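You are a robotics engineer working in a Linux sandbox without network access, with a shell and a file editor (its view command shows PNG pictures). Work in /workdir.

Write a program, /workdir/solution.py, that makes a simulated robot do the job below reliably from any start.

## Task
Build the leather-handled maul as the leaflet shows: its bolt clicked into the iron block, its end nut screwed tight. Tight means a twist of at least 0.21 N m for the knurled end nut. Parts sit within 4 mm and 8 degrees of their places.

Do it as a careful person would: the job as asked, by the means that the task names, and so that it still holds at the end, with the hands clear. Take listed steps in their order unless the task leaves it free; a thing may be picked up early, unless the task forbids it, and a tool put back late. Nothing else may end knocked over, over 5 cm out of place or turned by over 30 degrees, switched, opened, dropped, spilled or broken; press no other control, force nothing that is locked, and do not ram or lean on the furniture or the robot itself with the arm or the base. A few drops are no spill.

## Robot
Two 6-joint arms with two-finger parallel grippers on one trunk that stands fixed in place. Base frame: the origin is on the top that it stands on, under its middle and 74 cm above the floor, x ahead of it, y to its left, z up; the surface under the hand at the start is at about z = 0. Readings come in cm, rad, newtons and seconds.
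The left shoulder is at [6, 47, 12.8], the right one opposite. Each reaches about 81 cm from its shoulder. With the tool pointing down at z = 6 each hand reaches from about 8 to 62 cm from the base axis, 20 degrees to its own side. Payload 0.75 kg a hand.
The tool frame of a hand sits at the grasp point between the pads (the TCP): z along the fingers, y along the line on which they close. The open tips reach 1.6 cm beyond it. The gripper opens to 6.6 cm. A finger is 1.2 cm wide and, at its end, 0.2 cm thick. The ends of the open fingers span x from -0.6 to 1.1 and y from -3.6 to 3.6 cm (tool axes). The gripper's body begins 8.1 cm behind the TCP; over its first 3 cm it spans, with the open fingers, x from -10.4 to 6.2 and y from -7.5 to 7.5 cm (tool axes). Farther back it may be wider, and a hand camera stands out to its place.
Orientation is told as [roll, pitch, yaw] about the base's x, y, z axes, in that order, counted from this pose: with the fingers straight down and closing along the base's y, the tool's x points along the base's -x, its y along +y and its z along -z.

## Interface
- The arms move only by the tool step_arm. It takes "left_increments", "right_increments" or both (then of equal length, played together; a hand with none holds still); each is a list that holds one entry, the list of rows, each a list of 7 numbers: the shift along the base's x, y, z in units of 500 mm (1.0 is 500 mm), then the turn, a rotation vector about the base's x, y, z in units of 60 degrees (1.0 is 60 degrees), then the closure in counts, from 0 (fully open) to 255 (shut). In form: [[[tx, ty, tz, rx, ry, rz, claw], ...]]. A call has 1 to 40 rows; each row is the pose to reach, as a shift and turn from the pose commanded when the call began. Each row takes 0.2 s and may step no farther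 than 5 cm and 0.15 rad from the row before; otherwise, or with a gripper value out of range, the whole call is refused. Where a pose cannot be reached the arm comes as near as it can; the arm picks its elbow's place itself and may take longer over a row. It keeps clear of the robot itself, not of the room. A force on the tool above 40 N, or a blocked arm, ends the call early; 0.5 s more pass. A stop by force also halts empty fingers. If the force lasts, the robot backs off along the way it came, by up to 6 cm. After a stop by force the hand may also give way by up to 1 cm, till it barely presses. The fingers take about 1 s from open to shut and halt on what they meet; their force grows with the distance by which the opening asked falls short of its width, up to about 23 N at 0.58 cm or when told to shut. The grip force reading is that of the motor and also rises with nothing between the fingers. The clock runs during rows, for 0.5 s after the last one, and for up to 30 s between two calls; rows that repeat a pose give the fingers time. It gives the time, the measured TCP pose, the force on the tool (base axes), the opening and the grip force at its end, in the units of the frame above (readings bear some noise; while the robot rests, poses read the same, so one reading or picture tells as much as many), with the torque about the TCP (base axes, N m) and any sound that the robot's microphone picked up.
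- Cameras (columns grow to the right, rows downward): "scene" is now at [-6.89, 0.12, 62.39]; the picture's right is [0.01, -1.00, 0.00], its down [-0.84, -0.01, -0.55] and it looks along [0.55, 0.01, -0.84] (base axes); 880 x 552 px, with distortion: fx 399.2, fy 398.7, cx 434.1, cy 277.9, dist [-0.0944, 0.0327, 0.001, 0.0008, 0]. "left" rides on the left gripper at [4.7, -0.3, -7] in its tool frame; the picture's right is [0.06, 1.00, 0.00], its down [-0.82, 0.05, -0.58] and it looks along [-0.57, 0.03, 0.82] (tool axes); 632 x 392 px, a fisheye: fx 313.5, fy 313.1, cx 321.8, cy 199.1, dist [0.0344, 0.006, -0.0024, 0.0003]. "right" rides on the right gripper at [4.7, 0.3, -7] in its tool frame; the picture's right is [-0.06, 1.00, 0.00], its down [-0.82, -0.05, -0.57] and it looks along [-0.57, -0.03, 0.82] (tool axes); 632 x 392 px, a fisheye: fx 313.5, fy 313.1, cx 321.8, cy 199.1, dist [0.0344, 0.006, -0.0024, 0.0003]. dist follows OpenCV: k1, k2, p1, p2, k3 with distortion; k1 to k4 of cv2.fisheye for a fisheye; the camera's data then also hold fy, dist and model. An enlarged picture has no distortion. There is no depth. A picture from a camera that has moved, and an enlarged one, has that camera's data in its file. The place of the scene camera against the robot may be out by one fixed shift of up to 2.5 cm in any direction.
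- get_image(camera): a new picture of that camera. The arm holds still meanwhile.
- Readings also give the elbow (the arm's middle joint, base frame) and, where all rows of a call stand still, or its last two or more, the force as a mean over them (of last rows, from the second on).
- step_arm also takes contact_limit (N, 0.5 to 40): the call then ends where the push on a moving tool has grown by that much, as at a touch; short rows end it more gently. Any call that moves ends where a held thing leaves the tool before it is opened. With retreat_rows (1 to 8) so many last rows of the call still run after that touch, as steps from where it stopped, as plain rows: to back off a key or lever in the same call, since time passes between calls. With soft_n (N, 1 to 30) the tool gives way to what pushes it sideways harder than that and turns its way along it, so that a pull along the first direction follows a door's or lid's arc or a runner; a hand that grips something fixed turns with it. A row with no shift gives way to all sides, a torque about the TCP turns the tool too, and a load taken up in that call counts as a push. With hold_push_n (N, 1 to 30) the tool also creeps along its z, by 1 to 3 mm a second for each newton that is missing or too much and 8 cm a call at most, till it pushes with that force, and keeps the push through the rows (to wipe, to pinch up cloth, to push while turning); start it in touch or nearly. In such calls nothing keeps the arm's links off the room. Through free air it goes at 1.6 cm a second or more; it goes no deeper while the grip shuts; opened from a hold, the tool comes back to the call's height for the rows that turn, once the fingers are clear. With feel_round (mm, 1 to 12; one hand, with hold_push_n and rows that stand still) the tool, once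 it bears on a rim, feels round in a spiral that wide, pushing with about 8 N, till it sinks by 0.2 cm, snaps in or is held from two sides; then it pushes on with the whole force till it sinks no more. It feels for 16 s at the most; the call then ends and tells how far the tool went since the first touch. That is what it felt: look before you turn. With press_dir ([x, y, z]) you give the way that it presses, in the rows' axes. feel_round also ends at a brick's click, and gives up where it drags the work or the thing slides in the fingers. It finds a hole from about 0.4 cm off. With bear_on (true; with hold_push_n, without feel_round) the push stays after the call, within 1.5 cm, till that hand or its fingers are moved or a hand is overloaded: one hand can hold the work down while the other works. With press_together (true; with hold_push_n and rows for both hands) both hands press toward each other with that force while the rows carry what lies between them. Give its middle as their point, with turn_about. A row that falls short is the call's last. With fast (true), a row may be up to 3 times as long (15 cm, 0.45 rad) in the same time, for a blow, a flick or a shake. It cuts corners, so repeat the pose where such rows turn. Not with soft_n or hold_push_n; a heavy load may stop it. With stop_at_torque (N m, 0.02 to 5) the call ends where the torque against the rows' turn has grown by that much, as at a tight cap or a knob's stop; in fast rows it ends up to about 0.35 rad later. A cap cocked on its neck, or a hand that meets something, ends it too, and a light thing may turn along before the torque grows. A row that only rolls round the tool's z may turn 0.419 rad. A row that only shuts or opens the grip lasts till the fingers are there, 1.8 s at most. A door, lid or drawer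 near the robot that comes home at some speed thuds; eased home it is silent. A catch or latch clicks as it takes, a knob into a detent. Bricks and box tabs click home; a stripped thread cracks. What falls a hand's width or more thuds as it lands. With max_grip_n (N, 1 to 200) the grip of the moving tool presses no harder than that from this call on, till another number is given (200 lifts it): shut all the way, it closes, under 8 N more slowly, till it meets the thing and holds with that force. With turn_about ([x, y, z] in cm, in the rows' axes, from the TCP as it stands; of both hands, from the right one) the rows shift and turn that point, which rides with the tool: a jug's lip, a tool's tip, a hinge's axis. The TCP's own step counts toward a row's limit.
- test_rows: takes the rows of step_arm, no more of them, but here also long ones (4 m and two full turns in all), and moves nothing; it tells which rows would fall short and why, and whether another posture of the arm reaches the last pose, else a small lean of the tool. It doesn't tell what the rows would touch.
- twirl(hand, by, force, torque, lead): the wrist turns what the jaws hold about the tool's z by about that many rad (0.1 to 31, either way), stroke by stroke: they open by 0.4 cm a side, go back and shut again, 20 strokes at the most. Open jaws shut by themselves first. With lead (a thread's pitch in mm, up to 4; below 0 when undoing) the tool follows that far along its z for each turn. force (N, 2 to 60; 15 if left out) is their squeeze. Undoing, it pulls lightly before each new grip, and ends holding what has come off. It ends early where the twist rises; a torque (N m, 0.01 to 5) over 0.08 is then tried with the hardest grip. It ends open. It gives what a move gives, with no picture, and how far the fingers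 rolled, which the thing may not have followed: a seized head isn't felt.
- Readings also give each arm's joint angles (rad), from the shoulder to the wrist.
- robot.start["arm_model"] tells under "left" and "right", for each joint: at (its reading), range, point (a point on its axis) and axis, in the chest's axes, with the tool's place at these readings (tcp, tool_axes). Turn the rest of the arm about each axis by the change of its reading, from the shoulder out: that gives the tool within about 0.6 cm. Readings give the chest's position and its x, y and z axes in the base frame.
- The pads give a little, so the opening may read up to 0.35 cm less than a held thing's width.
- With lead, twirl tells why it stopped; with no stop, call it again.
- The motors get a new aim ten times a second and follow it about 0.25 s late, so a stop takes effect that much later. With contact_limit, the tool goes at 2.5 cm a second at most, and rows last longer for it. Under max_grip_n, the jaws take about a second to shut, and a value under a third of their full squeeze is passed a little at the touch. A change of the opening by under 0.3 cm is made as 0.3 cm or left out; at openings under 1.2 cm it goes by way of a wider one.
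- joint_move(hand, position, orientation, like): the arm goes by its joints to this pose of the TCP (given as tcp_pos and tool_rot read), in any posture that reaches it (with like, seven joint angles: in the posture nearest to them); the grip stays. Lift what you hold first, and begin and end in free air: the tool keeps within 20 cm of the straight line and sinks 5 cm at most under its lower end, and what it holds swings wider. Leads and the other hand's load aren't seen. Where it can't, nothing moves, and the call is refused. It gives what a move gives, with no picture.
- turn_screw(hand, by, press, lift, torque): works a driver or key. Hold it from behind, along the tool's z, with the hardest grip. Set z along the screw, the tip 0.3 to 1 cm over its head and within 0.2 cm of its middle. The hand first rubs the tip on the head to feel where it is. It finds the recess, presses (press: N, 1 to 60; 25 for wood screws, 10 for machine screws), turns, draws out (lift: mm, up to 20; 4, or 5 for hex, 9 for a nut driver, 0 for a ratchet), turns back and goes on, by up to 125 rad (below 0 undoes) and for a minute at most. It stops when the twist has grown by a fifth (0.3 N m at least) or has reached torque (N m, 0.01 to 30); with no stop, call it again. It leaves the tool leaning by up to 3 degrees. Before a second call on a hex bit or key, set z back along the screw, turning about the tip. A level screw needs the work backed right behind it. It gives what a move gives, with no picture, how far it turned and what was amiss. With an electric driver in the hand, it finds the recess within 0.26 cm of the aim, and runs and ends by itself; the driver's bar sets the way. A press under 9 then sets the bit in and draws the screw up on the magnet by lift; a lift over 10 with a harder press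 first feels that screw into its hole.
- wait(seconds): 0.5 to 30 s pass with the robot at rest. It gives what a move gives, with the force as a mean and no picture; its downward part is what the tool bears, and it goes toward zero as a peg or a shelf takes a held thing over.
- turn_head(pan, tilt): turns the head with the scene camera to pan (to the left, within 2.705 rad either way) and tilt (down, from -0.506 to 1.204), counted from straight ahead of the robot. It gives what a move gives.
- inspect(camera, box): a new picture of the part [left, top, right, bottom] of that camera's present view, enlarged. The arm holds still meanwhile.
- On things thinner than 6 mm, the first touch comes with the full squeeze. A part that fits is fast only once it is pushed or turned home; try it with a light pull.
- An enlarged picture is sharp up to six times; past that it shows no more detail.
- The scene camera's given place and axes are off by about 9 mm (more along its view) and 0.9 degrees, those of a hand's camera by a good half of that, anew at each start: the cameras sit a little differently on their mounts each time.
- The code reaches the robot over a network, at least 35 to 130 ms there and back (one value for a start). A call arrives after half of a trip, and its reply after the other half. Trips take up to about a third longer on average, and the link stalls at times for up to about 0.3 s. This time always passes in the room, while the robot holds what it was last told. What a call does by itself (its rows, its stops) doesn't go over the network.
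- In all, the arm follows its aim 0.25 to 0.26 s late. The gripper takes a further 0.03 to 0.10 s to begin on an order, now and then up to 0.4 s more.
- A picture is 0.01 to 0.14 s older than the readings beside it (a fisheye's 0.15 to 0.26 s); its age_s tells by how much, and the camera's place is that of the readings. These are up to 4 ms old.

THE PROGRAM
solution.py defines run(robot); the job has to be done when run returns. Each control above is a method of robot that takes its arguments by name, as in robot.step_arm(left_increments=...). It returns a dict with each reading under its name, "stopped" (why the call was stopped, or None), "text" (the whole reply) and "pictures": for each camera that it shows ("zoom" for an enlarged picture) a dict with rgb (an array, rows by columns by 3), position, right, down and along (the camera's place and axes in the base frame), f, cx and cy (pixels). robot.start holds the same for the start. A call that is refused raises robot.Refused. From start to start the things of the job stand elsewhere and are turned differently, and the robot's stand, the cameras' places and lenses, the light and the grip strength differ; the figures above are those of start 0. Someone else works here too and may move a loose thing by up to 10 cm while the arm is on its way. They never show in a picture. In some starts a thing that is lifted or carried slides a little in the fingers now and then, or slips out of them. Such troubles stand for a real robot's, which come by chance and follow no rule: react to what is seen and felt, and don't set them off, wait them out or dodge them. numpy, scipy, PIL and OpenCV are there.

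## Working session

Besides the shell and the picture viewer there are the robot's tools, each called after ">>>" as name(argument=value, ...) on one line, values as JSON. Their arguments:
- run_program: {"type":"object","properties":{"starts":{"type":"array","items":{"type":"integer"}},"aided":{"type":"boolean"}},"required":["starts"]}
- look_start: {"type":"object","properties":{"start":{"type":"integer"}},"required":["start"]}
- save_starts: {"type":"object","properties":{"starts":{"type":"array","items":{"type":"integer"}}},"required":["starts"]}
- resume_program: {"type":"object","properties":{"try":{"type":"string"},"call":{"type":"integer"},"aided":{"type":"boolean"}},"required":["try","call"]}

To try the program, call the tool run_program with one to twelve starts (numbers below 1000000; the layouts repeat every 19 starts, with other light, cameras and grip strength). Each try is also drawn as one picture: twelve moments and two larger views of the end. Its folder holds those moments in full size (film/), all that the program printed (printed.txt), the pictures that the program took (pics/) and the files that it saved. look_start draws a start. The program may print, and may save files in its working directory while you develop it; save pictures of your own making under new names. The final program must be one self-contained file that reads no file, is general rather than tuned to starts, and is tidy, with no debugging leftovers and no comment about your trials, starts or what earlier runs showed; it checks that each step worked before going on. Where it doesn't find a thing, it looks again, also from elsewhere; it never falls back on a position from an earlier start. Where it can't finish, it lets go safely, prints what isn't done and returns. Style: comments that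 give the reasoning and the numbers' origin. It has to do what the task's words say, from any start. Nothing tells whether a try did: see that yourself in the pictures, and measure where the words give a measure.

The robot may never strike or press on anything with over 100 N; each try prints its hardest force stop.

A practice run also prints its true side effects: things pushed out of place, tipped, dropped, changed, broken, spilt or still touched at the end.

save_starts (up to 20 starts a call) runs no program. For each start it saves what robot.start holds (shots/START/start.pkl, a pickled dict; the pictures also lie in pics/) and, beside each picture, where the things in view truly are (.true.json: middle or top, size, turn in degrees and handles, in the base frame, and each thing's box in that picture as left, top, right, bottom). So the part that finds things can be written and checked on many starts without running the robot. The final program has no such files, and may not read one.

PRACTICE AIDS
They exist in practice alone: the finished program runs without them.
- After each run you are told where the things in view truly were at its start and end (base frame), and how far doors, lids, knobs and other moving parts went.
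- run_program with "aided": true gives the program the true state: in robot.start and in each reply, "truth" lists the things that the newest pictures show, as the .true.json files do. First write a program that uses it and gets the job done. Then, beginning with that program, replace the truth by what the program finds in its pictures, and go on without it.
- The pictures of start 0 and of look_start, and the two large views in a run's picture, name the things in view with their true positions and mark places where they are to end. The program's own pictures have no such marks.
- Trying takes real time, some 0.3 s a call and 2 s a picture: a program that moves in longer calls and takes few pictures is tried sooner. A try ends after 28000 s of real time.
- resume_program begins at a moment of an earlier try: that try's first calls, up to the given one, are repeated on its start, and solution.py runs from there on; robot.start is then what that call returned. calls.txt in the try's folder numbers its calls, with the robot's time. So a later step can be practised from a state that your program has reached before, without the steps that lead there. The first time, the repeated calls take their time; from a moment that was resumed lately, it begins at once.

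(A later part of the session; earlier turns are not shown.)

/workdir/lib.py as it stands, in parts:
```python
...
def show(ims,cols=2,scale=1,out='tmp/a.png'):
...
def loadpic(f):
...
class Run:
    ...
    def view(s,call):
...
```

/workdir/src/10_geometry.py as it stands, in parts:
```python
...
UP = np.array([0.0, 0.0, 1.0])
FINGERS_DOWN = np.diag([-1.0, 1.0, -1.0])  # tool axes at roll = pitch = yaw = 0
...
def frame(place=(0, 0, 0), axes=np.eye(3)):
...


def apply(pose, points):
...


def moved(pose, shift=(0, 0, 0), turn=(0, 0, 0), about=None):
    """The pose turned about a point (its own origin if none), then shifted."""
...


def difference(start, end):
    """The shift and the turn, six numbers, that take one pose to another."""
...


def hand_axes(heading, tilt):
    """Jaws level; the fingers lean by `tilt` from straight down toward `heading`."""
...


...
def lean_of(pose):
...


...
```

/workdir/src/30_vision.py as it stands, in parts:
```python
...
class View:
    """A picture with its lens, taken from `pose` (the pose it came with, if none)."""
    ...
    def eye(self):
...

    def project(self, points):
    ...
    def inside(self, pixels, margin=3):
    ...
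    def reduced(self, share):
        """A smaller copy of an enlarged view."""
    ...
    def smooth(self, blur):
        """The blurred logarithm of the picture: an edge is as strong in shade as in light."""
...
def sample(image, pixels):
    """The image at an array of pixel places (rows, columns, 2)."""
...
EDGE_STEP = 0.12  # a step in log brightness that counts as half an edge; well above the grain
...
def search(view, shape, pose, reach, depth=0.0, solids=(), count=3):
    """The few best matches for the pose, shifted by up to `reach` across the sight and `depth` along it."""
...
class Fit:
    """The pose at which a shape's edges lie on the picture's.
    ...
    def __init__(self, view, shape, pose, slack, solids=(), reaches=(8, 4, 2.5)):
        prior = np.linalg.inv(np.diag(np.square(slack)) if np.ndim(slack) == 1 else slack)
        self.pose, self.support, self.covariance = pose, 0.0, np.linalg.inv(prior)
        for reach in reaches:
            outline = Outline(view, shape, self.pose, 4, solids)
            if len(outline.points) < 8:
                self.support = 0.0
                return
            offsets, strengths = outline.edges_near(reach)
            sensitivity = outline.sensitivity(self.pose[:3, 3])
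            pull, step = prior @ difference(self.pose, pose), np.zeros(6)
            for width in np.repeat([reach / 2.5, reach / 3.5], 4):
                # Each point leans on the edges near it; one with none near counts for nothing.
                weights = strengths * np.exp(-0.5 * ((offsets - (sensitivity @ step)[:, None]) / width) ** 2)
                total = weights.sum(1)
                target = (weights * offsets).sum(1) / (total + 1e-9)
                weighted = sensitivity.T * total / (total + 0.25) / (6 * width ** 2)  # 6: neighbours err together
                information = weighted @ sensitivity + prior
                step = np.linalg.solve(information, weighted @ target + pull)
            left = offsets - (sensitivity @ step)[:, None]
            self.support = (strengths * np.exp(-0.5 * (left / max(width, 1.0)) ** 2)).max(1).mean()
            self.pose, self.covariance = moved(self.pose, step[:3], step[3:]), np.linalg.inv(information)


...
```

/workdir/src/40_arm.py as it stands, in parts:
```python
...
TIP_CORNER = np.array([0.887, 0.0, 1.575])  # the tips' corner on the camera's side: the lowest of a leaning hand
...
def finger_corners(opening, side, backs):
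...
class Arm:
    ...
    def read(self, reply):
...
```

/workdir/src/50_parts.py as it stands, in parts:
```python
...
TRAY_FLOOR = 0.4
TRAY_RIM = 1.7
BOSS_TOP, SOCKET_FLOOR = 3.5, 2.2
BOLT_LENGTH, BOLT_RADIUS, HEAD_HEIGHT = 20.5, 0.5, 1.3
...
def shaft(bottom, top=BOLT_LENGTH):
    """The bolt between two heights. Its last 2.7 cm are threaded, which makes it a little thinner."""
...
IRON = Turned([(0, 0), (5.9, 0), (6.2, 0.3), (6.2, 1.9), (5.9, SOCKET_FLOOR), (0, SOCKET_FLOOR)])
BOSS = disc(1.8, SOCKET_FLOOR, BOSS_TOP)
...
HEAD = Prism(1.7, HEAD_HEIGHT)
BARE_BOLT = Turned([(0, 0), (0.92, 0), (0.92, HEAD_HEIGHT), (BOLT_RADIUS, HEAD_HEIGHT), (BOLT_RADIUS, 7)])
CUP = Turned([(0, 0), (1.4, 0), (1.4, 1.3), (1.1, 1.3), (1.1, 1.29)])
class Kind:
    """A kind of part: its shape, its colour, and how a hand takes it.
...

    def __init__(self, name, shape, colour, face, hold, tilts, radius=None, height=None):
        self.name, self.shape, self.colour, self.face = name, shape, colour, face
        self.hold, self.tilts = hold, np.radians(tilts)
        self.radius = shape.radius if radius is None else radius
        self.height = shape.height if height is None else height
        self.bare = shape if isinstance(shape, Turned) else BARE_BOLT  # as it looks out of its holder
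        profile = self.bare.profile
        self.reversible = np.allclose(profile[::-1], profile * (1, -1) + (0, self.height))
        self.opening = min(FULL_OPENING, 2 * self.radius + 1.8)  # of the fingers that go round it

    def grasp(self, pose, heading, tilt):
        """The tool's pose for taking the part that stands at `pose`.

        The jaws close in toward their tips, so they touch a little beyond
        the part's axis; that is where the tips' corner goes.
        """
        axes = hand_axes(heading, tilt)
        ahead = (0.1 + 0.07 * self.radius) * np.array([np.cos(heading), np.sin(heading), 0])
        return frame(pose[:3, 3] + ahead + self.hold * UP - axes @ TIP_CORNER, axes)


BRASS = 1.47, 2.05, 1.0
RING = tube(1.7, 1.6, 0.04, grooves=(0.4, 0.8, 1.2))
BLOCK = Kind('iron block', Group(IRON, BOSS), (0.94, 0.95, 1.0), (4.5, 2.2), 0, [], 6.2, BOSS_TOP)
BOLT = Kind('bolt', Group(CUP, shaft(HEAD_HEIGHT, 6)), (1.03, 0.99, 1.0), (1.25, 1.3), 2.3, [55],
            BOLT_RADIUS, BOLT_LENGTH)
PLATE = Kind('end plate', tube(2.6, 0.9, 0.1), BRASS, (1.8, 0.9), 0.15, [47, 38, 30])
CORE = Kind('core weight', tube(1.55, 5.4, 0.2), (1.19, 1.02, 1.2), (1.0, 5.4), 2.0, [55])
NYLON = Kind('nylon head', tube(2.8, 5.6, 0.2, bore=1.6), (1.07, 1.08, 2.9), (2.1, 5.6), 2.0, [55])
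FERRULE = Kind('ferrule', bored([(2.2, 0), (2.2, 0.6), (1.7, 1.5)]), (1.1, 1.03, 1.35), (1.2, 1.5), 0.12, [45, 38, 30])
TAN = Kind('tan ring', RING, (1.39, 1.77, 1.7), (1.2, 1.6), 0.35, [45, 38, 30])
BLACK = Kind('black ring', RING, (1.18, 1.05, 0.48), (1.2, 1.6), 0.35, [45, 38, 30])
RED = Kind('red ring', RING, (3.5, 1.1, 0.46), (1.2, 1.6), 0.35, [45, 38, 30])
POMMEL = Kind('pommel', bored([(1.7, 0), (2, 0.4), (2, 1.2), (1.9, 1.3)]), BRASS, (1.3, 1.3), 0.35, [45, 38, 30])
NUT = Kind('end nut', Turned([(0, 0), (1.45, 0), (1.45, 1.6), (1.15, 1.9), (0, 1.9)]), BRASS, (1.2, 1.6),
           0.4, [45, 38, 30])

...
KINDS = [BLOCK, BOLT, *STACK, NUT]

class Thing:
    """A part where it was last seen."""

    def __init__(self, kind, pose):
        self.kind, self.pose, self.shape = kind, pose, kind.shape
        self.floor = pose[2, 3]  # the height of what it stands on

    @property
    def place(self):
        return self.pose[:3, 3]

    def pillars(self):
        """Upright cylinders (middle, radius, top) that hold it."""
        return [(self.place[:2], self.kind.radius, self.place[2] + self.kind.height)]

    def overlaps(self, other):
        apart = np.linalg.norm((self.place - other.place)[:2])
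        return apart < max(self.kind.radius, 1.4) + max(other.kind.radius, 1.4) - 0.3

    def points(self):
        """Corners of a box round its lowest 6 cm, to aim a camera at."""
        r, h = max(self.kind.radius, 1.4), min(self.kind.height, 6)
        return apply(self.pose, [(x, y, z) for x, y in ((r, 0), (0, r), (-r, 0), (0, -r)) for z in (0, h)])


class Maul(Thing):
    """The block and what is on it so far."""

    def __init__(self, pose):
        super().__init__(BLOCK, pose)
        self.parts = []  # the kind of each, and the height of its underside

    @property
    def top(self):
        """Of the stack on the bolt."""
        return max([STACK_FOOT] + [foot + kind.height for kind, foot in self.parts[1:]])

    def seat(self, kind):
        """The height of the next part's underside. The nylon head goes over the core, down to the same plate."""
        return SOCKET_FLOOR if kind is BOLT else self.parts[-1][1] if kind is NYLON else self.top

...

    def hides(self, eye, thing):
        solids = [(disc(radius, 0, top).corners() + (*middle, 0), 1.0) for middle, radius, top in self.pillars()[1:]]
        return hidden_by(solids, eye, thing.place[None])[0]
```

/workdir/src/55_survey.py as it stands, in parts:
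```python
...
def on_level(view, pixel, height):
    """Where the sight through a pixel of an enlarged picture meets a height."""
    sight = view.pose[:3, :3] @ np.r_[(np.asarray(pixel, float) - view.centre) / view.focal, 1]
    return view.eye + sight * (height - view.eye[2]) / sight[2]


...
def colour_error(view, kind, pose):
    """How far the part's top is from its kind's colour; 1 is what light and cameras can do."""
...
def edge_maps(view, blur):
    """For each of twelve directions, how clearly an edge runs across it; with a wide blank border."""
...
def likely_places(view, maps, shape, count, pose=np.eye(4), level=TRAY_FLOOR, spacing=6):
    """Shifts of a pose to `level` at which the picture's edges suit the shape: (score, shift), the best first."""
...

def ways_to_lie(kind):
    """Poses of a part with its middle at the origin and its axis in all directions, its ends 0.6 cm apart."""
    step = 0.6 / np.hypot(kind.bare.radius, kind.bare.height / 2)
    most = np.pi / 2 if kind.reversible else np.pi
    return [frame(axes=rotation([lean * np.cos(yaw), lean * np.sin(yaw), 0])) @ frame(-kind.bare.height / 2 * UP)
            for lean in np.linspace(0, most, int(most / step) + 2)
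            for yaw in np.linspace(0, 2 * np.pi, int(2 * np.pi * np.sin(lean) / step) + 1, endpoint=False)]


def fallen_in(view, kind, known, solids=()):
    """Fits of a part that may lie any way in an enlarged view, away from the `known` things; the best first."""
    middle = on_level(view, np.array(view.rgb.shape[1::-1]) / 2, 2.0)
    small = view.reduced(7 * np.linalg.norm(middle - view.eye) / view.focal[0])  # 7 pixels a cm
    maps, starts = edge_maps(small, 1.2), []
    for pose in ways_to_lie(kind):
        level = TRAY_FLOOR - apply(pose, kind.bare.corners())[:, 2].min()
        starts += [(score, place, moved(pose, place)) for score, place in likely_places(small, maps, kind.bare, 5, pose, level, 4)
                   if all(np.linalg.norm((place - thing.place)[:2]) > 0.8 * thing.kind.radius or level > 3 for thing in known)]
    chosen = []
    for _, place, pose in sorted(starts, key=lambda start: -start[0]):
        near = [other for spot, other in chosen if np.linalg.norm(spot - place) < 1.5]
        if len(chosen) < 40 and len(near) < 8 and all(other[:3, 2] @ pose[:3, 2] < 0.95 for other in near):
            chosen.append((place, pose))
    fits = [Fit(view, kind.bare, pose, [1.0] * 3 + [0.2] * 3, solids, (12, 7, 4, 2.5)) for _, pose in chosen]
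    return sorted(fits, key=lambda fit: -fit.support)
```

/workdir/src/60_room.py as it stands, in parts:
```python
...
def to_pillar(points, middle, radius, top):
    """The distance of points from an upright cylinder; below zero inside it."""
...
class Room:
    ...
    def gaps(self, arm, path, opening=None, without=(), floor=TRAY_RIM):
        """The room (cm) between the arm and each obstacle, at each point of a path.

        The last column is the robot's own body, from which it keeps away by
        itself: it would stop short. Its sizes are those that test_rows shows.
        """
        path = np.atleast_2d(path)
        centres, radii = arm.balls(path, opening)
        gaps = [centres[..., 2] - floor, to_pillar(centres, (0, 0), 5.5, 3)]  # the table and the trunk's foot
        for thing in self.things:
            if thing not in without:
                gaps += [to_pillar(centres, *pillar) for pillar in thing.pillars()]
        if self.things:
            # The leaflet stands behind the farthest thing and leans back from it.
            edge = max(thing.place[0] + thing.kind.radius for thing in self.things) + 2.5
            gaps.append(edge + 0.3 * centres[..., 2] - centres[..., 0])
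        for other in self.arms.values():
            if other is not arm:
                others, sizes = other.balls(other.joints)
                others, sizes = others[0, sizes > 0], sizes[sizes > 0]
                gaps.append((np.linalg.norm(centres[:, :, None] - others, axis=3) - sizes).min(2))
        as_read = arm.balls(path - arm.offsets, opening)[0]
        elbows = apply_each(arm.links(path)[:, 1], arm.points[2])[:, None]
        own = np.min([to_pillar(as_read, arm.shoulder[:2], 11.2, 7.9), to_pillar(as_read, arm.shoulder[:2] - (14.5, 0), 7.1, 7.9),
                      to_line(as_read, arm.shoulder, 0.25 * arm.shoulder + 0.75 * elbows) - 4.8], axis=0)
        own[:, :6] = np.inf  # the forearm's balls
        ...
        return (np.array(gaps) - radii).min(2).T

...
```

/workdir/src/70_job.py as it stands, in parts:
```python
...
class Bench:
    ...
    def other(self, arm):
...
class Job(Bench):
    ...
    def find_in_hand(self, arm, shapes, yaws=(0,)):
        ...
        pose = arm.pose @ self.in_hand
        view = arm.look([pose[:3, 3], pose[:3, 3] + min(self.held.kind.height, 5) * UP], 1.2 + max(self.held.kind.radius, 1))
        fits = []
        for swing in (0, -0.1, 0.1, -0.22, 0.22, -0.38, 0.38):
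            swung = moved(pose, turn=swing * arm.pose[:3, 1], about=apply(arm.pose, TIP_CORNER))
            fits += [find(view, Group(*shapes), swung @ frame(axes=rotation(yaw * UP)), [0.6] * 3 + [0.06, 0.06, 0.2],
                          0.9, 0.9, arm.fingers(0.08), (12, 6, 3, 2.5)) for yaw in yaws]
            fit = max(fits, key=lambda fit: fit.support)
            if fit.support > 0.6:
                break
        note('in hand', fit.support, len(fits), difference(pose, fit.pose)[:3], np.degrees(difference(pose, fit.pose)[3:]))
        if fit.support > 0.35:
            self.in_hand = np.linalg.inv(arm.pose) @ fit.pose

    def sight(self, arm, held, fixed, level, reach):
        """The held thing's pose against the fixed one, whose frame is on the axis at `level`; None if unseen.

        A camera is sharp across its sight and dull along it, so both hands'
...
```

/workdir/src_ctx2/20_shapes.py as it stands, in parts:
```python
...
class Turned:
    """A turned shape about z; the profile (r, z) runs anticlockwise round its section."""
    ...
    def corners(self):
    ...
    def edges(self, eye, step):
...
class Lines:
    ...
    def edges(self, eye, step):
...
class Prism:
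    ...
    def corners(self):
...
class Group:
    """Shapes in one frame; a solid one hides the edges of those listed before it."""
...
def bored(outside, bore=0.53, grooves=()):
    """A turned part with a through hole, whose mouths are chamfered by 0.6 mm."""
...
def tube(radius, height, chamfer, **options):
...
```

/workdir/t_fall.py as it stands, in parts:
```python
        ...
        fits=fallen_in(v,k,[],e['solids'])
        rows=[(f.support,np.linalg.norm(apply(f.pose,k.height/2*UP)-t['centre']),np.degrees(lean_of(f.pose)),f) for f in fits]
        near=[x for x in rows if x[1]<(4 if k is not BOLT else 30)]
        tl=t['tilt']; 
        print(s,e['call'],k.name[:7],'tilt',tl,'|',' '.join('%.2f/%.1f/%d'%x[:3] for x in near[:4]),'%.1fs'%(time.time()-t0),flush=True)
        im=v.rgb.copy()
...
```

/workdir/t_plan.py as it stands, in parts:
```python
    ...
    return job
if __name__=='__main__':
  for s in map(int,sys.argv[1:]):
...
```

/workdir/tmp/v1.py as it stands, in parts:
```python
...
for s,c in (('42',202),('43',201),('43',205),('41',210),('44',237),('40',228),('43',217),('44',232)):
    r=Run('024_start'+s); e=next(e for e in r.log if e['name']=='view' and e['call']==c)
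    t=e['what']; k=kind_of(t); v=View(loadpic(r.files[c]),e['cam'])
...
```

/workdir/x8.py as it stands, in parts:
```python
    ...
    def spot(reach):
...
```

View /workdir/tmp/a.png

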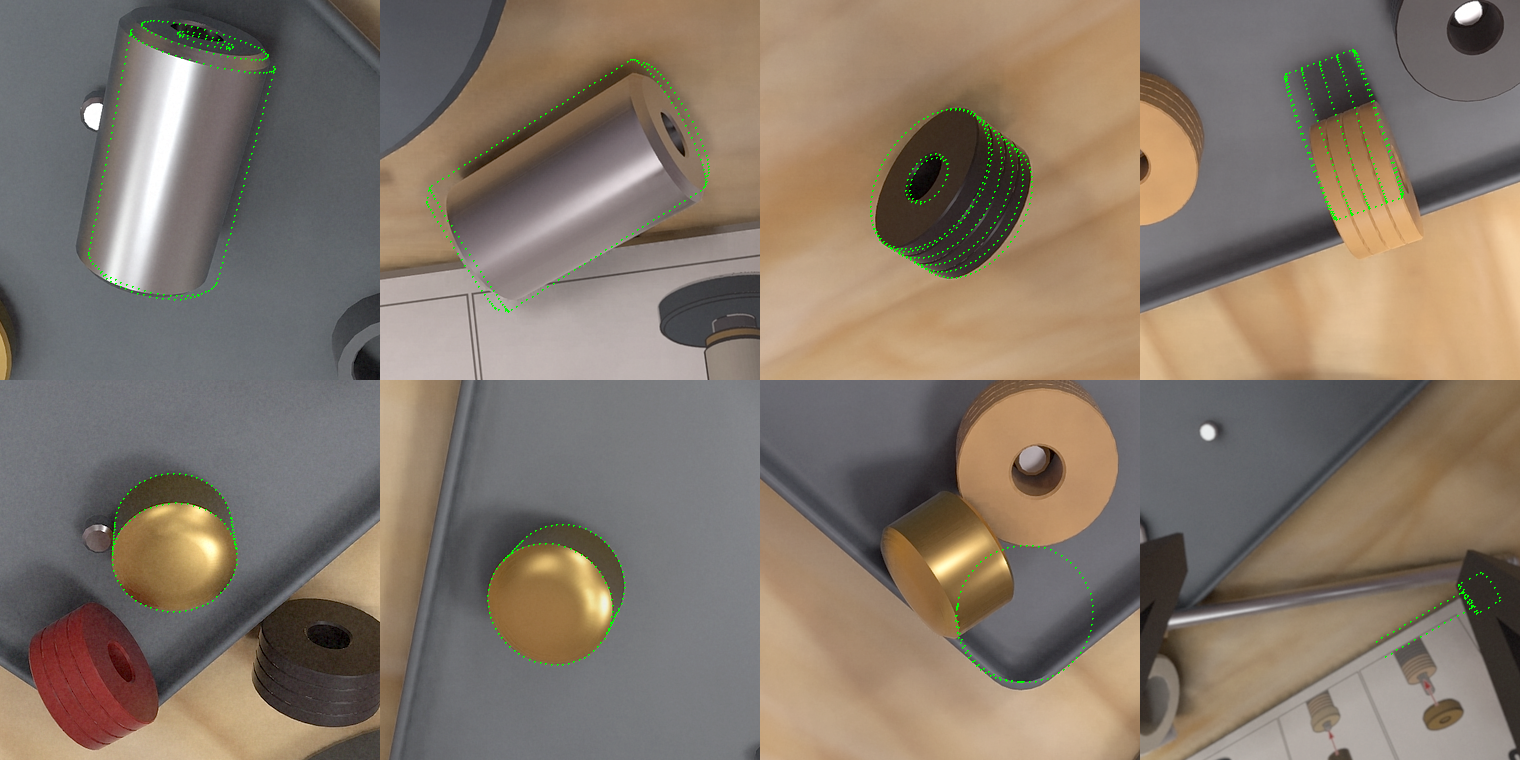

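```bash
cd /workdir && python3 - <<'EOF'
def sub(f,a,b,n=1):
    s=open(f).read(); assert s.count(a)>=1,(f,a); open(f,'w').write(s.replace(a,b) if n==0 else s.replace(a,b,n))
def between(f,a,b,new):
    s=open(f).read(); i=s.index(a); j=s.index(b,i); open(f,'w').write(s[:i]+new+s[j:])
P='src/50_parts.py'; J='src/70_job.py'; R='src/60_room.py'; S='src/55_survey.py'; V='src/30_vision.py'
sub(P,'''NUT = Kind('end nut', Turned([(0, 0), (1.45, 0), (1.45, 1.6), (1.15, 1.9), (0, 1.9)]), BRASS, (1.2, 1.6),
           0.4, [45, 38, 30])''','''NUT = Kind('end nut', Turned([(0.5, 0.07), (0.5, 0.06), (0.56, 0), (1.45, 0), (1.45, 1.6), (0, 1.9)]), BRASS, (1.2, 1.6),
           0.4, [45, 38, 30])''')
sub(V,'''        self.pose, self.support, self.covariance = pose, 0.0, np.linalg.inv(prior)
''','''        self.pose, self.support, self.evidence, self.covariance = pose, 0.0, 0.0, np.linalg.inv(prior)
''')
sub(V,'''                self.support = 0.0
                return''','''                self.support = self.evidence = 0.0
                return''')
sub(V,'''            self.pose, self.covariance = moved(''','''            # By chance, a third of an outline finds edges. The length is in cm.
            self.evidence = (self.support - 0.3) * len(left) * 4 * np.linalg.norm(pose[:3, 3] - view.eye) / view.focal[0]
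            self.pose, self.covariance = moved(''')
s=open(S).read(); i=s.index("    fits = [Fit(view, kind.bare, pose, [1.0]")
s=s[:i]+'''    fits = []
    for turn in (0, 0.12, 0.12):  # shadows and highlights mislead the small copy, so the best are tried again and again
        fits += [Fit(view, kind.bare, start, [0.7] * 3 + [0.15] * 3, solids, (8, 5, 3, 2.5))
                 for _, pose in chosen for start in search(view, kind.bare, pose, 0.7, 0, solids, 2)]
        fits.sort(key=lambda fit: -fit.evidence)
        best = []
        for fit in fits:
            if len(best) < 4 and all(np.abs(difference(fit.pose, other) * (1, 1, 0, 0, 0, 0)).max() > 0.3 or fit.pose[:3, 2] @ other[:3, 2] < 0.97 for other in best):
                best.append(fit.pose)
        chosen = [(0, moved(pose, turn=0.15 * sign * pose[:3, axis], about=apply(pose, kind.bare.height / 2 * UP)))
                  for pose in best for axis in (0, 1) for sign in (1, -1)]
    return fits


'''
open(S,'w').write(s)
s=open('t_fall.py').read()
s=s.replace("np.degrees(lean_of(f.pose)),f)","np.degrees(lean_of(f.pose)),f,f.evidence)").replace("x[1]<(4 if","x[1]<(2.2 if")
s=s.replace("' '.join('%.2f/%.1f/%d'%x[:3] for x in near[:4])","' '.join('%.2f/%.1f/%d/e%.0f'%(*x[:3],x[4]) for x in near[:1]+[y for y in near if y[3].pose[:3,2]@near[0][3].pose[:3,2]<.95 and not(k.reversible and y[3].pose[:3,2]@near[0][3].pose[:3,2]<-.95)][:1])")
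open('t_fall.py','w').write(s)
EOF
(python3 t_fall.py 40 41 > tmp/p1.txt 2>&1 &); python3 t_fall.py 42 43 44; cat tmp/p1.txt
```

```text
42 194 nylon h tilt 90 | 0.80/0.9/90/e21 0.37/2.1/32/e3 5.6s
42 198 ferrule tilt 0 | 0.68/0.8/0/e14 0.41/0.9/133/e3 4.4s
42 202 core we tilt 90 | 0.81/1.0/90/e19 0.37/1.5/57/e3 4.4s
42 207 black r tilt 162 | 0.55/0.8/18/e12 0.47/1.3/46/e6 4.4s
42 211 pommel tilt 0 | 0.80/0.3/0/e21 0.45/0.7/56/e6 4.6s
42 216 bolt tilt 0 | 0.58/28.8/66/e8 0.56/24.9/79/e5 10.7s
42 221 end nut tilt 14 | 0.76/0.5/12/e7 0.59/1.1/24/e4 3.8s
43 188 nylon h tilt 9 | 0.74/0.2/8/e31 0.32/0.9/91/e1 6.0s
43 192 end pla tilt 15 | 0.78/0.1/14/e23 0.56/0.2/30/e11 4.5s
43 196 ferrule tilt 0 | 0.62/0.2/0/e13 0.35/0.8/52/e2 4.4s
43 201 core we tilt 90 | 0.29/0.8/81/e-0 0.28/1.1/61/e-1 4.8s
43 205 black r tilt 90 | 0.73/0.1/90/e21 0.33/0.2/61/e2 4.9s
43 209 tan rin tilt 180 | 0.53/0.3/0/e12 0.46/0.6/28/e6 4.8s
43 213 pommel tilt 0 | 0.85/0.2/0/e21 0.57/0.3/179/e10 5.0s
43 217 end nut tilt 62 | 0.35/2.2/74/e1 0.34/1.9/107/e1 4.1s
44 197 nylon h tilt 76 | 0.76/1.2/75/e30 0.50/1.3/81/e13 5.9s
44 202 end pla tilt 14 | 0.75/1.0/13/e22 0.50/1.0/37/e8 5.2s
44 206 ferrule tilt 0 | 0.65/1.0/0/e13 0.39/0.5/168/e2 4.9s
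44 211 core we tilt 59 | 0.69/1.2/58/e16 0.37/1.0/84/e3 5.0s
44 215 tan rin tilt 90 | 0.67/1.0/89/e18 0.33/1.1/68/e2 4.6s
44 219 black r tilt 90 | 0.74/0.8/89/e22 0.39/0.8/65/e4 5.1s
44 223 red rin tilt 90 | 0.64/0.9/89/e17 0.37/1.0/25/e3 4.9s
44 227 pommel tilt 0 | 0.85/0.9/0/e21 0.54/0.9/179/e9 5.3s
44 232 bolt tilt 94 | 0.63/22.2/44/e5 0.47/15.8/80/e4 7.4s
44 237 end nut tilt 0 | 0.88/0.8/1/e10 0.72/2.1/24/e6 3.8s
40 188 nylon h tilt 90 | 0.77/0.6/89/e31 0.41/1.3/65/e7 5.9s
40 192 end pla tilt 16 | 0.66/0.6/16/e16 0.29/0.7/35/e-1 4.7s
40 196 ferrule tilt 161 | 0.63/0.5/160/e10 0.48/1.1/120/e6 4.3s
40 200 core we tilt 109 | 0.68/0.6/70/e11 0.36/2.2/75/e2 4.4s
40 205 black r tilt 90 | 0.32/0.7/72/e1 0.28/0.7/54/e-1 5.1s
40 209 red rin tilt 90 | 0.69/0.7/89/e19 0.21/2.2/67/e-4 5.1s
40 213 tan rin tilt 149 | 0.70/0.7/31/e20 0.38/0.8/20/e3 5.0s
40 217 pommel tilt 0 | 0.86/1.0/0/e21 0.54/1.0/179/e9 5.1s
40 223 bolt tilt 94 |  4.8s
40 228 end nut tilt 18 | 0.90/0.8/18/e10 0.61/2.2/22/e5 3.7s
41 193 nylon h tilt 16 | 0.75/1.0/16/e30 0.34/0.2/25/e3 7.1s
41 197 ferrule tilt 180 | 0.48/1.0/179/e6 0.12/1.6/127/e-4 4.8s
41 201 core we tilt 0 | 0.80/1.0/0/e20 0.48/1.7/27/e7 5.3s
41 206 black r tilt 90 | 0.59/0.9/88/e14 0.30/2.1/33/e-0 4.9s
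41 210 tan rin tilt 90 | 0.58/0.9/90/e14 0.27/2.0/55/e-1 5.2s
41 214 pommel tilt 0 | 0.79/0.7/0/e19 0.47/0.7/36/e6 4.9s
41 218 end nut tilt 0 | 0.88/0.8/1/e9 0.72/1.4/22/e6 3.8s
```

```bash
cd /workdir && python3 - <<'EOF'
def sub(f,a,b,n=1):
    s=open(f).read(); assert s.count(a)>=1,(f,a); open(f,'w').write(s.replace(a,b) if n==0 else s.replace(a,b,n))
P='src/50_parts.py'; J='src/70_job.py'; R='src/60_room.py'; S='src/55_survey.py'; V='src/30_vision.py'
s=open(S).read(); i=s.index("def fallen_in")
s=s[:i]+'''def fallen_in(view, kind, allowed, solids=()):
    """A part that may lie any way in an enlarged view, with its middle where `allowed`: (merit, fit), the best first."""
    centre = kind.bare.height / 2 * UP
    alike = [other for other in KINDS if other.shape is kind.shape]

    def merit(fit):
        """The evidence, less for hanging in the air (a bigger thing looks so) or lying in the table."""
        lowest = apply(fit.pose, kind.bare.corners())[:, 2].min()
        if min(alike, key=lambda other: colour_error(view, other, fit.pose)) is not kind or not allowed(apply(fit.pose, centre)):
            return -np.inf
        return fit.evidence - 2 * max(0, lowest - 0.9) - 4 * max(0, -0.4 - lowest)

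    def spread_out(ranked, count, per_place):
        chosen = []
        for pose in ranked:
            near = [other for other in chosen if np.linalg.norm(apply(other, centre) - apply(pose, centre)) < 1.5]
            if len(chosen) < count and len(near) < per_place and all(other[:3, 2] @ pose[:3, 2] < 0.96 for other in near):
                chosen.append(pose)
        return chosen

    ground = on_level(view, np.array(view.rgb.shape[1::-1]) / 2, 2.0)
    small = view.reduced(7 * np.linalg.norm(ground - view.eye) / view.focal[0])  # 7 pixels a cm
    maps, starts, found = edge_maps(small, 1.2), [], []
    for pose in ways_to_lie(kind):
        level = TRAY_FLOOR - apply(pose, kind.bare.corners())[:, 2].min()
        starts += [(score, moved(pose, place)) for score, place in likely_places(small, maps, kind.bare, 12, pose, level, 4)
                   if allowed(place)]
    poses = spread_out([pose for _, pose in sorted(starts, key=lambda start: -start[0])], 60, 12)
    for _ in range(3):  # shadows and highlights mislead the small copy, so the best fits are tried again a little turned
        fits = [Fit(view, kind.bare, start, [0.7] * 3 + [0.15] * 3, solids, (8, 5, 3, 2.5))
                for pose in poses for start in search(view, kind.bare, pose, 0.7, 0, solids, 2)]
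        found = sorted(found + [(merit(fit), fit) for fit in fits], key=lambda entry: -entry[0])
        poses = [moved(pose, turn=turn * pose[:3, axis], about=apply(pose, centre))
                 for pose in spread_out([fit.pose for _, fit in found], 4, 2) for axis in (0, 1) for turn in (0.15, -0.15)]
    return [(merit, fit) for merit, fit in found if merit > 0]


'''
open(S,'w').write(s)
EOF
cat > t_fall.py <<'EOF'
from lib import *
names = {'nylon': NYLON, 'plate': PLATE, 'ferrule': FERRULE, 'core': CORE, 'tan ': TAN, 'black': BLACK, 'red ': RED, 'pommel': POMMEL, 'bolt': BOLT, 'nut': NUT}
def kind_of(t): return next(k for n,k in names.items() if n in t['name'])
def report(k,t,found):
    rows=[(f.support,np.linalg.norm((apply(f.pose,k.height/2*UP)-t['centre'])[:2]),np.degrees(lean_of(f.pose)),m,f) for m,f in found]
    other=[y for y in rows if np.linalg.norm(y[4].pose[:3,3]-rows[0][4].pose[:3,3])>2.5 and abs(y[1]-rows[0][1])>1.5]
    return '%s %d | '%(k.name[:7],t['tilt'])+' '.join('%.2f/%.1f/%d/e%.0f'%x[:4] for x in rows[:1]+other[:1])
if __name__=='__main__':
  for s in sys.argv[2:]:
    r=Run('024_start'+s); vs=[e for e in r.log if e['name']=='view' and e['what']!='head']
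    hs=[View(loadpic(r.files[e['call']]),e['cam']) for e in r.log if e['name']=='view' and e['what']=='head']
    T={}
    for e in r.log:
        if e['name']=='inspect' and e['kw']['camera']=='scene' and e['call']>150:
            for t in e['r']['truth']['things'] if isinstance(e['r']['truth'],dict) else e['r']['truth']: T[t['name']+str(np.round(t['centre'][:2]))]=t
    for e in vs[::2]:
        t=e['what']; k=kind_of(t); t0=time.time()
        if k is BOLT or t['tilt']<3: continue
        if sys.argv[1]=='hand':
            v=View(loadpic(r.files[e['call']]),e['cam'])
            found=fallen_in(v,k,lambda p:np.linalg.norm((p-e['place'])[:2])<4,e['solids'])
        else:
            c=np.array(t['centre']); v=min(hs,key=lambda v:np.abs(v.project(c)/v.centre-1).max())
            known=[np.array(x['centre']) for x in T.values() if np.linalg.norm(x['centre']-c)>.5 and 'tray' not in x['name']]
            found=fallen_in(v,k,lambda p:p[0]<48 and all(np.linalg.norm((p-x)[:2])>1.6 for x in known))
        print(s,e['call'],report(k,t,found),'%.0fs'%(time.time()-t0),flush=True)
EOF
(python3 t_fall.py hand 40 41 42 43 44 > tmp/p1.txt 2>&1 &); python3 t_fall.py head 40 41 42 43 44 > tmp/p2.txt 2>&1; paste tmp/p1.txt tmp/p2.txt | expand -t 62
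```

```text
40 188 nylon h 90 | 0.77/0.6/89/e31 8s                        40 188 nylon h 90 | 0.81/0.6/91/e34 0.68/12.5/46/e25 14s
40 192 end pla 16 | 0.66/0.6/16/e16 0.35/2.3/73/e1 7s         40 192 end pla 16 | 0.76/20.8/46/e22 0.76/27.6/46/e22 8s
40 196 ferrule 161 | 0.63/0.5/160/e10 0.41/2.5/120/e2 7s      40 196 ferrule 161 | 0.80/39.4/47/e18 0.78/33.5/46/e17 9s
40 200 core we 109 | 0.68/0.6/70/e11 0.33/2.1/75/e1 7s        40 200 core we 109 | 0.66/25.7/51/e14 0.62/27.5/51/e13 9s
40 205 black r 90 | 0.39/0.5/76/e3 0.31/4.5/33/e0 7s          40 205 black r 90 | 0.61/11.3/47/e16 0.60/21.1/41/e15 7s
40 209 red rin 90 | 0.69/0.7/90/e19 7s                        40 209 red rin 90 |  6s
40 213 tan rin 149 | 0.71/0.7/31/e20 0.42/4.2/75/e5 6s        40 213 tan rin 149 | 0.76/6.6/4/e25 0.73/1.8/27/e22 7s
40 228 end nut 18 | 0.89/0.8/18/e10 0.53/4.5/91/e5 5s         40 228 end nut 18 | 0.79/28.5/46/e12 0.73/38.8/89/e11 6s
41 193 nylon h 16 | 0.74/1.0/16/e30 0.34/3.2/64/e3 9s         41 193 nylon h 16 | 0.82/0.4/16/e38 0.63/8.3/52/e22 15s
41 197 ferrule 180 | 0.48/1.0/179/e6 6s                       41 197 ferrule 180 | 0.68/31.2/123/e14 0.68/15.5/109/e13 8s
41 206 black r 90 | 0.59/0.9/91/e14 6s                        41 206 black r 90 | 0.71/1.6/90/e21 0.54/34.9/57/e13 7s
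41 210 tan rin 90 | 0.59/0.9/89/e14 6s                        41 210 tan rin 90 | 0.57/20.5/9/e14 0.53/32.6/56/e12 6s
42 194 nylon h 90 | 0.80/0.9/90/e21 0.54/5.2/31/e14 7s        42 194 nylon h 90 | 0.64/7.3/85/e23 0.62/20.5/74/e22 14s
42 202 core we 90 | 0.81/0.9/90/e19 0.31/3.0/93/e1 6s         42 202 core we 90 | 0.67/24.6/96/e15 0.63/19.9/89/e13 10s
42 207 black r 162 | 0.54/0.8/18/e12 6s                       42 207 black r 162 | 0.73/1.1/17/e23 0.61/20.3/49/e15 7s
42 221 end nut 14 | 0.76/0.4/12/e8 5s                         42 221 end nut 14 | 0.76/29.1/75/e12 0.75/43.0/90/e11 6s
43 188 nylon h 9 | 0.74/0.1/8/e32 8s                          43 188 nylon h 9 | 0.81/0.1/8/e37 0.68/4.8/51/e25 14s
43 192 end pla 15 | 0.78/0.1/14/e23 6s                        43 192 end pla 15 | 0.80/0.2/14/e24 0.77/14.7/50/e22 8s
43 201 core we 90 | 0.37/2.2/43/e2 0.32/0.7/75/e1 6s          43 201 core we 90 | 0.65/2.9/88/e13 0.65/11.8/50/e13 9s
43 205 black r 90 | 0.73/0.1/90/e21 7s                        43 205 black r 90 | 0.70/1.3/90/e21 0.64/32.6/51/e17 7s
43 209 tan rin 180 | 0.53/0.1/0/e12 6s                        43 209 tan rin 180 | 0.68/23.8/90/e19 0.65/0.3/0/e18 6s
43 217 end nut 62 | 0.67/3.2/20/e4 0.48/1.4/76/e2 5s          43 217 end nut 62 | 0.79/52.7/90/e13 0.77/48.4/120/e12 6s
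44 197 nylon h 76 | 0.61/1.2/74/e20 7s                        44 197 nylon h 76 | 0.66/1.5/103/e24 0.59/10.4/90/e19 14s
44 202 end pla 14 | 0.75/1.0/13/e22 0.30/3.8/53/e0 6s         44 202 end pla 14 | 0.80/1.5/14/e24 0.68/14.9/49/e18 7s
44 211 core we 59 | 0.69/1.2/58/e15 0.30/4.6/41/e0 6s         44 211 core we 59 | 0.63/18.0/45/e14 0.54/11.7/51/e9 9s
44 215 tan rin 90 | 0.67/1.0/89/e18 6s                        44 215 tan rin 90 | 0.61/25.6/46/e16 0.58/34.4/50/e14 7s
44 219 black r 90 | 0.74/0.8/89/e22 6s                        44 219 black r 90 | 0.61/18.8/50/e16 0.60/21.3/50/e15 7s
44 223 red rin 90 | 0.64/0.9/90/e16 6s                        44 223 red rin 90 | 0.72/1.3/90/e22 7s
```

```bash
cd /workdir && cat > tmp/v2.py <<'EOF'
import sys; sys.path.insert(0,'/workdir')
from t_fall import *
ims=[]
for s in ('40','43'):
    r=Run('024_start'+s); cs=[e['call'] for e in r.log if e['name']=='inspect' and e['kw']['camera']=='scene']
    first=[c for c in cs if c<60]; last=[c for c in cs if c>150]; print(first,last)
    for a,b in list(zip(first,last))[:2]:
        A,B=View(loadpic(r.files[a])),View(loadpic(r.files[b])); print(difference(A.pose,B.pose)*1000)
        d=np.abs(A.smooth(2.5)-B.smooth(2.5)).max(2); print(np.percentile(d,[50,75,90]))
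        ims.append(cv2.cvtColor(np.clip(d*1000,0,255).astype(np.uint8),cv2.COLOR_GRAY2RGB))
show(ims,2,.7)
EOF
python3 tmp/v2.py
```

```text
[8, 10, 12] [172, 174, 176, 178, 180, 182, 184, 186]
[10.   10.   20.    0.05 -1.77  2.01]
[0.03 0.08 0.29]
[-20.   -10.   -10.     0.91   1.2   -1.63]
[0.02 0.05 0.11]
[8, 10] [172, 174, 176, 178, 180, 182, 184, 186]
[ 0.    0.   10.    0.01 -0.83  0.05]
[0.03 0.06 0.22]
[-20.   -20.     0.     0.18   0.24  -3.49]
[0.02 0.05 0.1 ]
```

View /workdir/tmp/a.png

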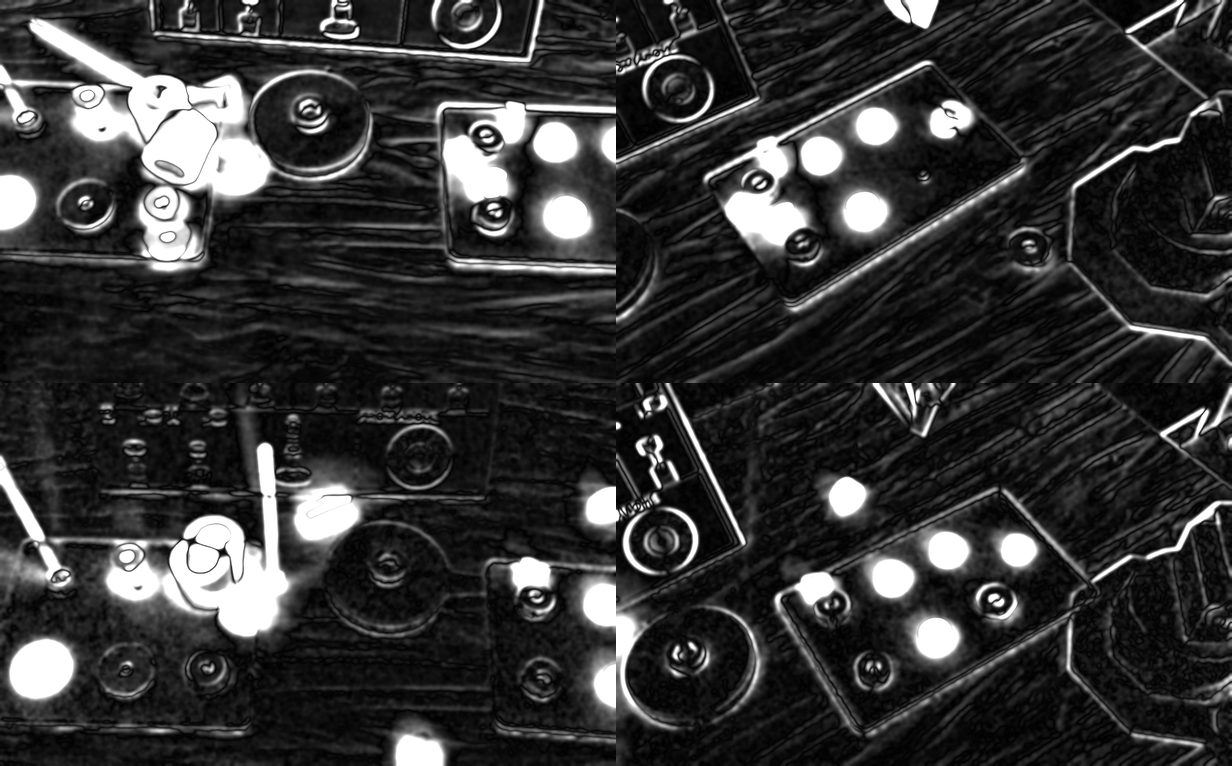

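```bash
cd /workdir && python3 - <<'EOF'
def sub(f,a,b,n=1):
    s=open(f).read(); assert s.count(a)>=1,(f,a); open(f,'w').write(s.replace(a,b) if n==0 else s.replace(a,b,n))
def between(f,a,b,new):
    s=open(f).read(); i=s.index(a); j=s.index(b,i); open(f,'w').write(s[:i]+new+s[j:])
P='src/50_parts.py'; J='src/70_job.py'; R='src/60_room.py'; S='src/55_survey.py'; V='src/30_vision.py'
# ---- parts
between(P,'''
    def grasp(self, pose, heading, tilt):''','BRASS =','\n\n')
sub(P,'''        self.bare = shape if isinstance(shape, Turned) else BARE_BOLT  # as it looks out of its holder
        profile = self.bare.profile
        self.reversible = np.allclose(profile[::-1], profile * (1, -1) + (0, self.height))
''','''        self.bare = shape if bare is None else bare  # as it looks out of its holder
        self.reversible = reversible  # the same either way up
''')
sub(P,'tilts, radius=None, height=None):','tilts, reversible=False, radius=None, height=None, bare=None):')
between(P,'BLOCK = Kind(',"POMMEL = Kind",'''BLOCK = Kind('iron block', Group(IRON, BOSS), (0.94, 0.95, 1.0), (4.5, 2.2), 0, [], radius=6.2, height=BOSS_TOP)
BOLT = Kind('bolt', Group(CUP, shaft(HEAD_HEIGHT, 6)), (1.03, 0.99, 1.0), (1.25, 1.3), 2.3, [55],
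            radius=BOLT_RADIUS, height=BOLT_LENGTH, bare=BOLT_FOOT)
PLATE = Kind('end plate', tube(2.6, 0.9, 0.1), BRASS, (1.8, 0.9), 0.15, [47, 38, 30], True)
CORE = Kind('core weight', tube(1.55, 5.4, 0.2), (1.19, 1.02, 1.2), (1.0, 5.4), 2.0, [55], True)
NYLON = Kind('nylon head', tube(2.8, 5.6, 0.2, bore=1.6), (1.07, 1.08, 2.9), (2.1, 5.6), 2.0, [55], True)
FERRULE = Kind('ferrule', bored([(2.2, 0), (2.2, 0.6), (1.7, 1.5)]), (1.1, 1.03, 1.35), (1.2, 1.5), 0.12, [45, 38, 30])
TAN = Kind('tan ring', RING, (1.39, 1.77, 1.7), (1.2, 1.6), 0.35, [45, 38, 30], True)
BLACK = Kind('black ring', RING, (1.18, 1.05, 0.48), (1.2, 1.6), 0.35, [45, 38, 30], True)
RED = Kind('red ring', RING, (3.5, 1.1, 0.46), (1.2, 1.6), 0.35, [45, 38, 30], True)
''')
sub(P,'BARE_BOLT = Turned','BOLT_FOOT = Turned')
between(P,'class Thing:','class Maul(','''class Thing:
    """A part where it was last seen. One that is not `standing` as it was laid out may lie any way."""

    def __init__(self, kind, pose, standing=True):
        self.kind, self.pose, self.standing = kind, pose, standing
        self.shape = kind.shape if standing else kind.bare
        self.floor = pose[2, 3]  # the height of what it stands on

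    @property
    def place(self):
        return self.pose[:3, 3]

    @property
    def middle(self):
        return apply(self.pose, self.kind.bare.height / 2 * UP)

    def pillars(self):
        """Upright cylinders (middle, radius, top) that hold it."""
        radius, height = self.kind.radius, self.kind.height
        if self.standing:
            return [(self.place[:2], radius, self.place[2] + height)]
        axis = apply(self.pose, np.outer(np.linspace(0, height, int(height / 2) + 2), UP))
        return [(point[:2], radius, point[2] + radius * np.sin(lean_of(self.pose))) for point in axis]

    def overlaps(self, other):
        apart = np.linalg.norm((self.place - other.place)[:2])
        return apart < max(self.kind.radius, 1.4) + max(other.kind.radius, 1.4) - 0.3

    def points(self):
        """Corners of a box round its lowest 6 cm, to aim a camera at."""
        r, h = max(self.kind.radius, 1.4), min(self.kind.height, 6)
        return apply(self.pose, [(x, y, z) for x, y in ((r, 0), (0, r), (-r, 0), (0, -r)) for z in (0, h)])

    def reversed(self):
        """The same part, its other end taken for the underside."""
        return Thing(self.kind, self.pose @ frame(self.kind.height * UP, FINGERS_DOWN), False)

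    def grasp(self, heading, tilt):
        """The tool's pose for taking it; the heading and the lean are in the part's own frame.

        The jaws close in toward their tips, so they touch a little beyond
        the part's axis; that is where the tips' corner goes.
        """
        axes, hold = hand_axes(heading, tilt), self.kind.hold * UP
        ahead = (0.1 + 0.07 * self.kind.radius) * np.array([np.cos(heading), np.sin(heading), 0])
        grasp = self.pose @ frame(hold + ahead - axes @ TIP_CORNER, axes)
        if self.standing:
            return grasp
        # What rolls comes to rest against a rim, so the tips stay over that if they can.
        lowest = max(min(TRAY_RIM + 0.1, apply(self.pose, hold)[2] - 0.3), apply(self.pose, self.shape.corners())[:, 2].min() + 0.12)
        tips = np.vstack([finger_corners(2 * self.kind.radius, side, [0]) for side in (1, -1)])
        return moved(grasp, max(0, lowest - apply(grasp, tips)[:, 2].min()) * UP)


''')
sub(P,'''    def hides(self, eye, thing):''','''    def hides(self, eye, place):''')
sub(P,'thing.place[None])[0]','place[None])[0]')
# ---- room
sub(R,'''        gaps = [centres[..., 2] - floor, to_pillar(centres, (0, 0), 5.5, 3)]  # the table and the trunk's foot
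''','''        low = (radii == 0) | (np.arange(len(radii)) >= len(radii) - len(arm.load))
        gaps = [centres[..., 2] - np.where(low, floor, TRAY_RIM), to_pillar(centres, (0, 0), 5.5, 3)]  # table, trunk's foot
''')
sub(R,'''        The last column is the robot's own body,''','''        The fingers and their load may go down to `floor`.
        The last column is the robot's own body,''')
sub(R,"edge = max(thing.place[0] + thing.kind.radius for thing in self.things) + 2.5","edge = max(middle[0] + radius for thing in self.things for middle, radius, _ in thing.pillars()) + 2.5")
# ---- survey
sub(S,'def ways_to_lie(kind):','''def changes_in(view, earlier):
    """A picture, 0 to 1, of where a view from the head differs from an earlier one of the same spot."""
    pixels = np.moveaxis(np.mgrid[:view.rgb.shape[0], :view.rgb.shape[1]][::-1], 0, 2)
    before = sample(earlier.smooth(2.5), earlier.project(on_level(view, pixels, 0) + earlier.eye - view.eye))
    changed = np.abs(view.smooth(2.5) - before).max(2) > EDGE_STEP
    return cv2.GaussianBlur(changed.astype(np.float32), (0, 0), 6)


def ways_to_lie(kind):''')
sub(S,'''    sight = view.pose[:3, :3] @ np.r_[(np.asarray(pixel, float) - view.centre) / view.focal, 1]
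    return view.eye + sight * (height - view.eye[2]) / sight[2]''','''    sight = ((pixel - view.centre) / view.focal) @ view.pose[:3, :2].T + view.pose[:3, 2]
    return view.eye + sight * (height - view.eye[2]) / sight[..., 2:]''')
sub(S,'''        found = sorted(found + [(merit''','''        if kind is BOLT:  # its whole length tells it from a tray's rim, and head from tip
            fits = [Fit(view, Group(kind.bare, shaft(kind.bare.height)), fit.pose, [0.3] * 3 + [0.05] * 3, solids) for fit in fits]
        found = sorted(found + [(merit''')
EOF
cat > t_fall2.py <<'EOF'
from t_fall import *
for s in sys.argv[1:]:
    r=Run('024_start'+s); vs=[e for e in r.log if e['name']=='view' and e['what']!='head']
    hs=[View(loadpic(r.files[e['call']]),e['cam']) for e in r.log if e['name']=='view' and e['what']=='head']
    first=[View(loadpic(r.files[e['call']])) for e in r.log if e['name']=='inspect' and e['kw']['camera']=='scene' and e['call']<60]
    hs=hs[:len(first)]; ch=[changes_in(a,b) for a,b in zip(hs,first)]
    T={}
    for e in r.log:
        if e['name']=='inspect' and e['kw']['camera']=='scene' and e['call']>150:
            for t in e['r']['truth']['things'] if isinstance(e['r']['truth'],dict) else e['r']['truth']: T[t['name']+str(np.round(t['centre'][:2]))]=t
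    for t in T.values():
        if any(n in t['name'] for n in('tray','iron','leaf')): continue
        k=kind_of(t); t0=time.time()
        if t['tilt']<3 and k is not BOLT: continue
        c=np.array(t['centre']); i=min(range(len(hs)),key=lambda i:np.abs(hs[i].project(c)/hs[i].centre-1).max()); v=hs[i]
        if not v.inside(v.project(c),20): continue
        known=[(np.array(x['centre']),max(x['size'][:2])/2) for x in T.values() if np.linalg.norm(x['centre']-c)>.5 and 'tray' not in x['name'] and 'leaf' not in x['name'] and 'iron' not in x['name']]
        def allowed(p): return sample(ch[i],v.project(p)[None,None])[0,0]>.5 and all(np.linalg.norm((p-x)[:2])>max(1.6,rr) for x,rr in known)
        found=fallen_in(v,k,allowed)
        print(s,report(k,t,found),'%.0fs'%(time.time()-t0),flush=True)
EOF
(python3 t_fall2.py 40 41 > tmp/p1.txt 2>&1 &); python3 t_fall2.py 42 43 44 > tmp/p2.txt 2>&1; paste tmp/p2.txt tmp/p1.txt | expand -t 62
```

```text
42 nylon h 90 | 0.64/7.3/85/e23 0.62/0.7/90/e22 12s           40 nylon h 90 | 0.81/0.6/91/e34 0.62/7.7/79/e21 12s
42 core we 90 | 0.61/19.4/86/e12 0.61/0.8/85/e11 8s           40 end pla 16 | 0.71/1.4/14/e20 0.68/17.2/63/e18 7s
42 black r 162 | 0.73/1.1/17/e23 0.57/25.4/62/e14 7s          40 ferrule 161 | 0.70/22.9/118/e14 0.70/20.7/51/e14 8s
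42 red rin 180 | 0.69/0.7/1/e22 0.68/2.3/40/e19 6s            40 core we 109 | 0.74/1.3/70/e16 0.60/18.6/43/e12 8s
42 bolt 0 | 0.65/6.2/157/e22 0.59/13.1/29/e20 13s             40 black r 90 | 0.67/2.3/93/e19 0.64/30.4/73/e15 6s
42 end nut 14 | 0.77/28.4/75/e12 0.80/0.8/12/e8 5s            40 red rin 90 | 0.55/1.0/76/e13 6s
43 nylon h 9 | 0.81/0.1/8/e37 0.67/4.5/51/e25 12s             40 tan rin 149 | 0.73/1.8/27/e22 0.64/6.4/96/e18 6s
43 end pla 15 | 0.80/0.2/14/e24 0.76/9.6/89/e22 7s            40 bolt 94 | 0.74/14.0/139/e27 0.67/5.0/149/e22 14s
43 core we 90 | 0.65/2.9/88/e13 0.65/11.8/50/e13 8s           40 end nut 18 | 0.79/18.9/87/e12 0.78/23.8/83/e11 5s
43 black r 90 | 0.71/1.0/90/e22 0.63/16.1/63/e17 6s           41 nylon h 16 | 0.82/0.4/16/e38 0.55/19.1/60/e17 14s
43 bolt 0 | 0.69/0.6/0/e28 0.73/20.7/136/e28 12s              41 black r 90 | 0.71/1.6/90/e21 0.68/43.4/63/e17 6s
43 end nut 62 | 0.77/31.5/102/e12 0.76/29.9/64/e12 6s         41 tan rin 90 | 0.74/1.1/90/e23 0.59/20.6/1/e15 6s
44 nylon h 76 | 0.66/1.5/103/e24 0.59/27.7/67/e19 13s         41 bolt 0 | 0.79/18.6/142/e31 0.62/8.4/60/e23 14s
44 end pla 14 | 0.80/1.5/14/e24 0.74/14.9/49/e21 6s           
44 core we 59 | 0.64/1.4/58/e14 0.57/25.2/55/e10 8s           
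44 tan rin 90 | 0.71/1.4/90/e21 0.51/37.4/84/e11 6s           
44 black r 90 | 0.64/34.4/64/e18 0.57/17.0/37/e13 6s          
44 red rin 90 | 0.72/1.2/90/e22 6s                            
44 bolt 94 | 0.72/21.3/135/e27 0.64/17.6/32/e26 12s           
```

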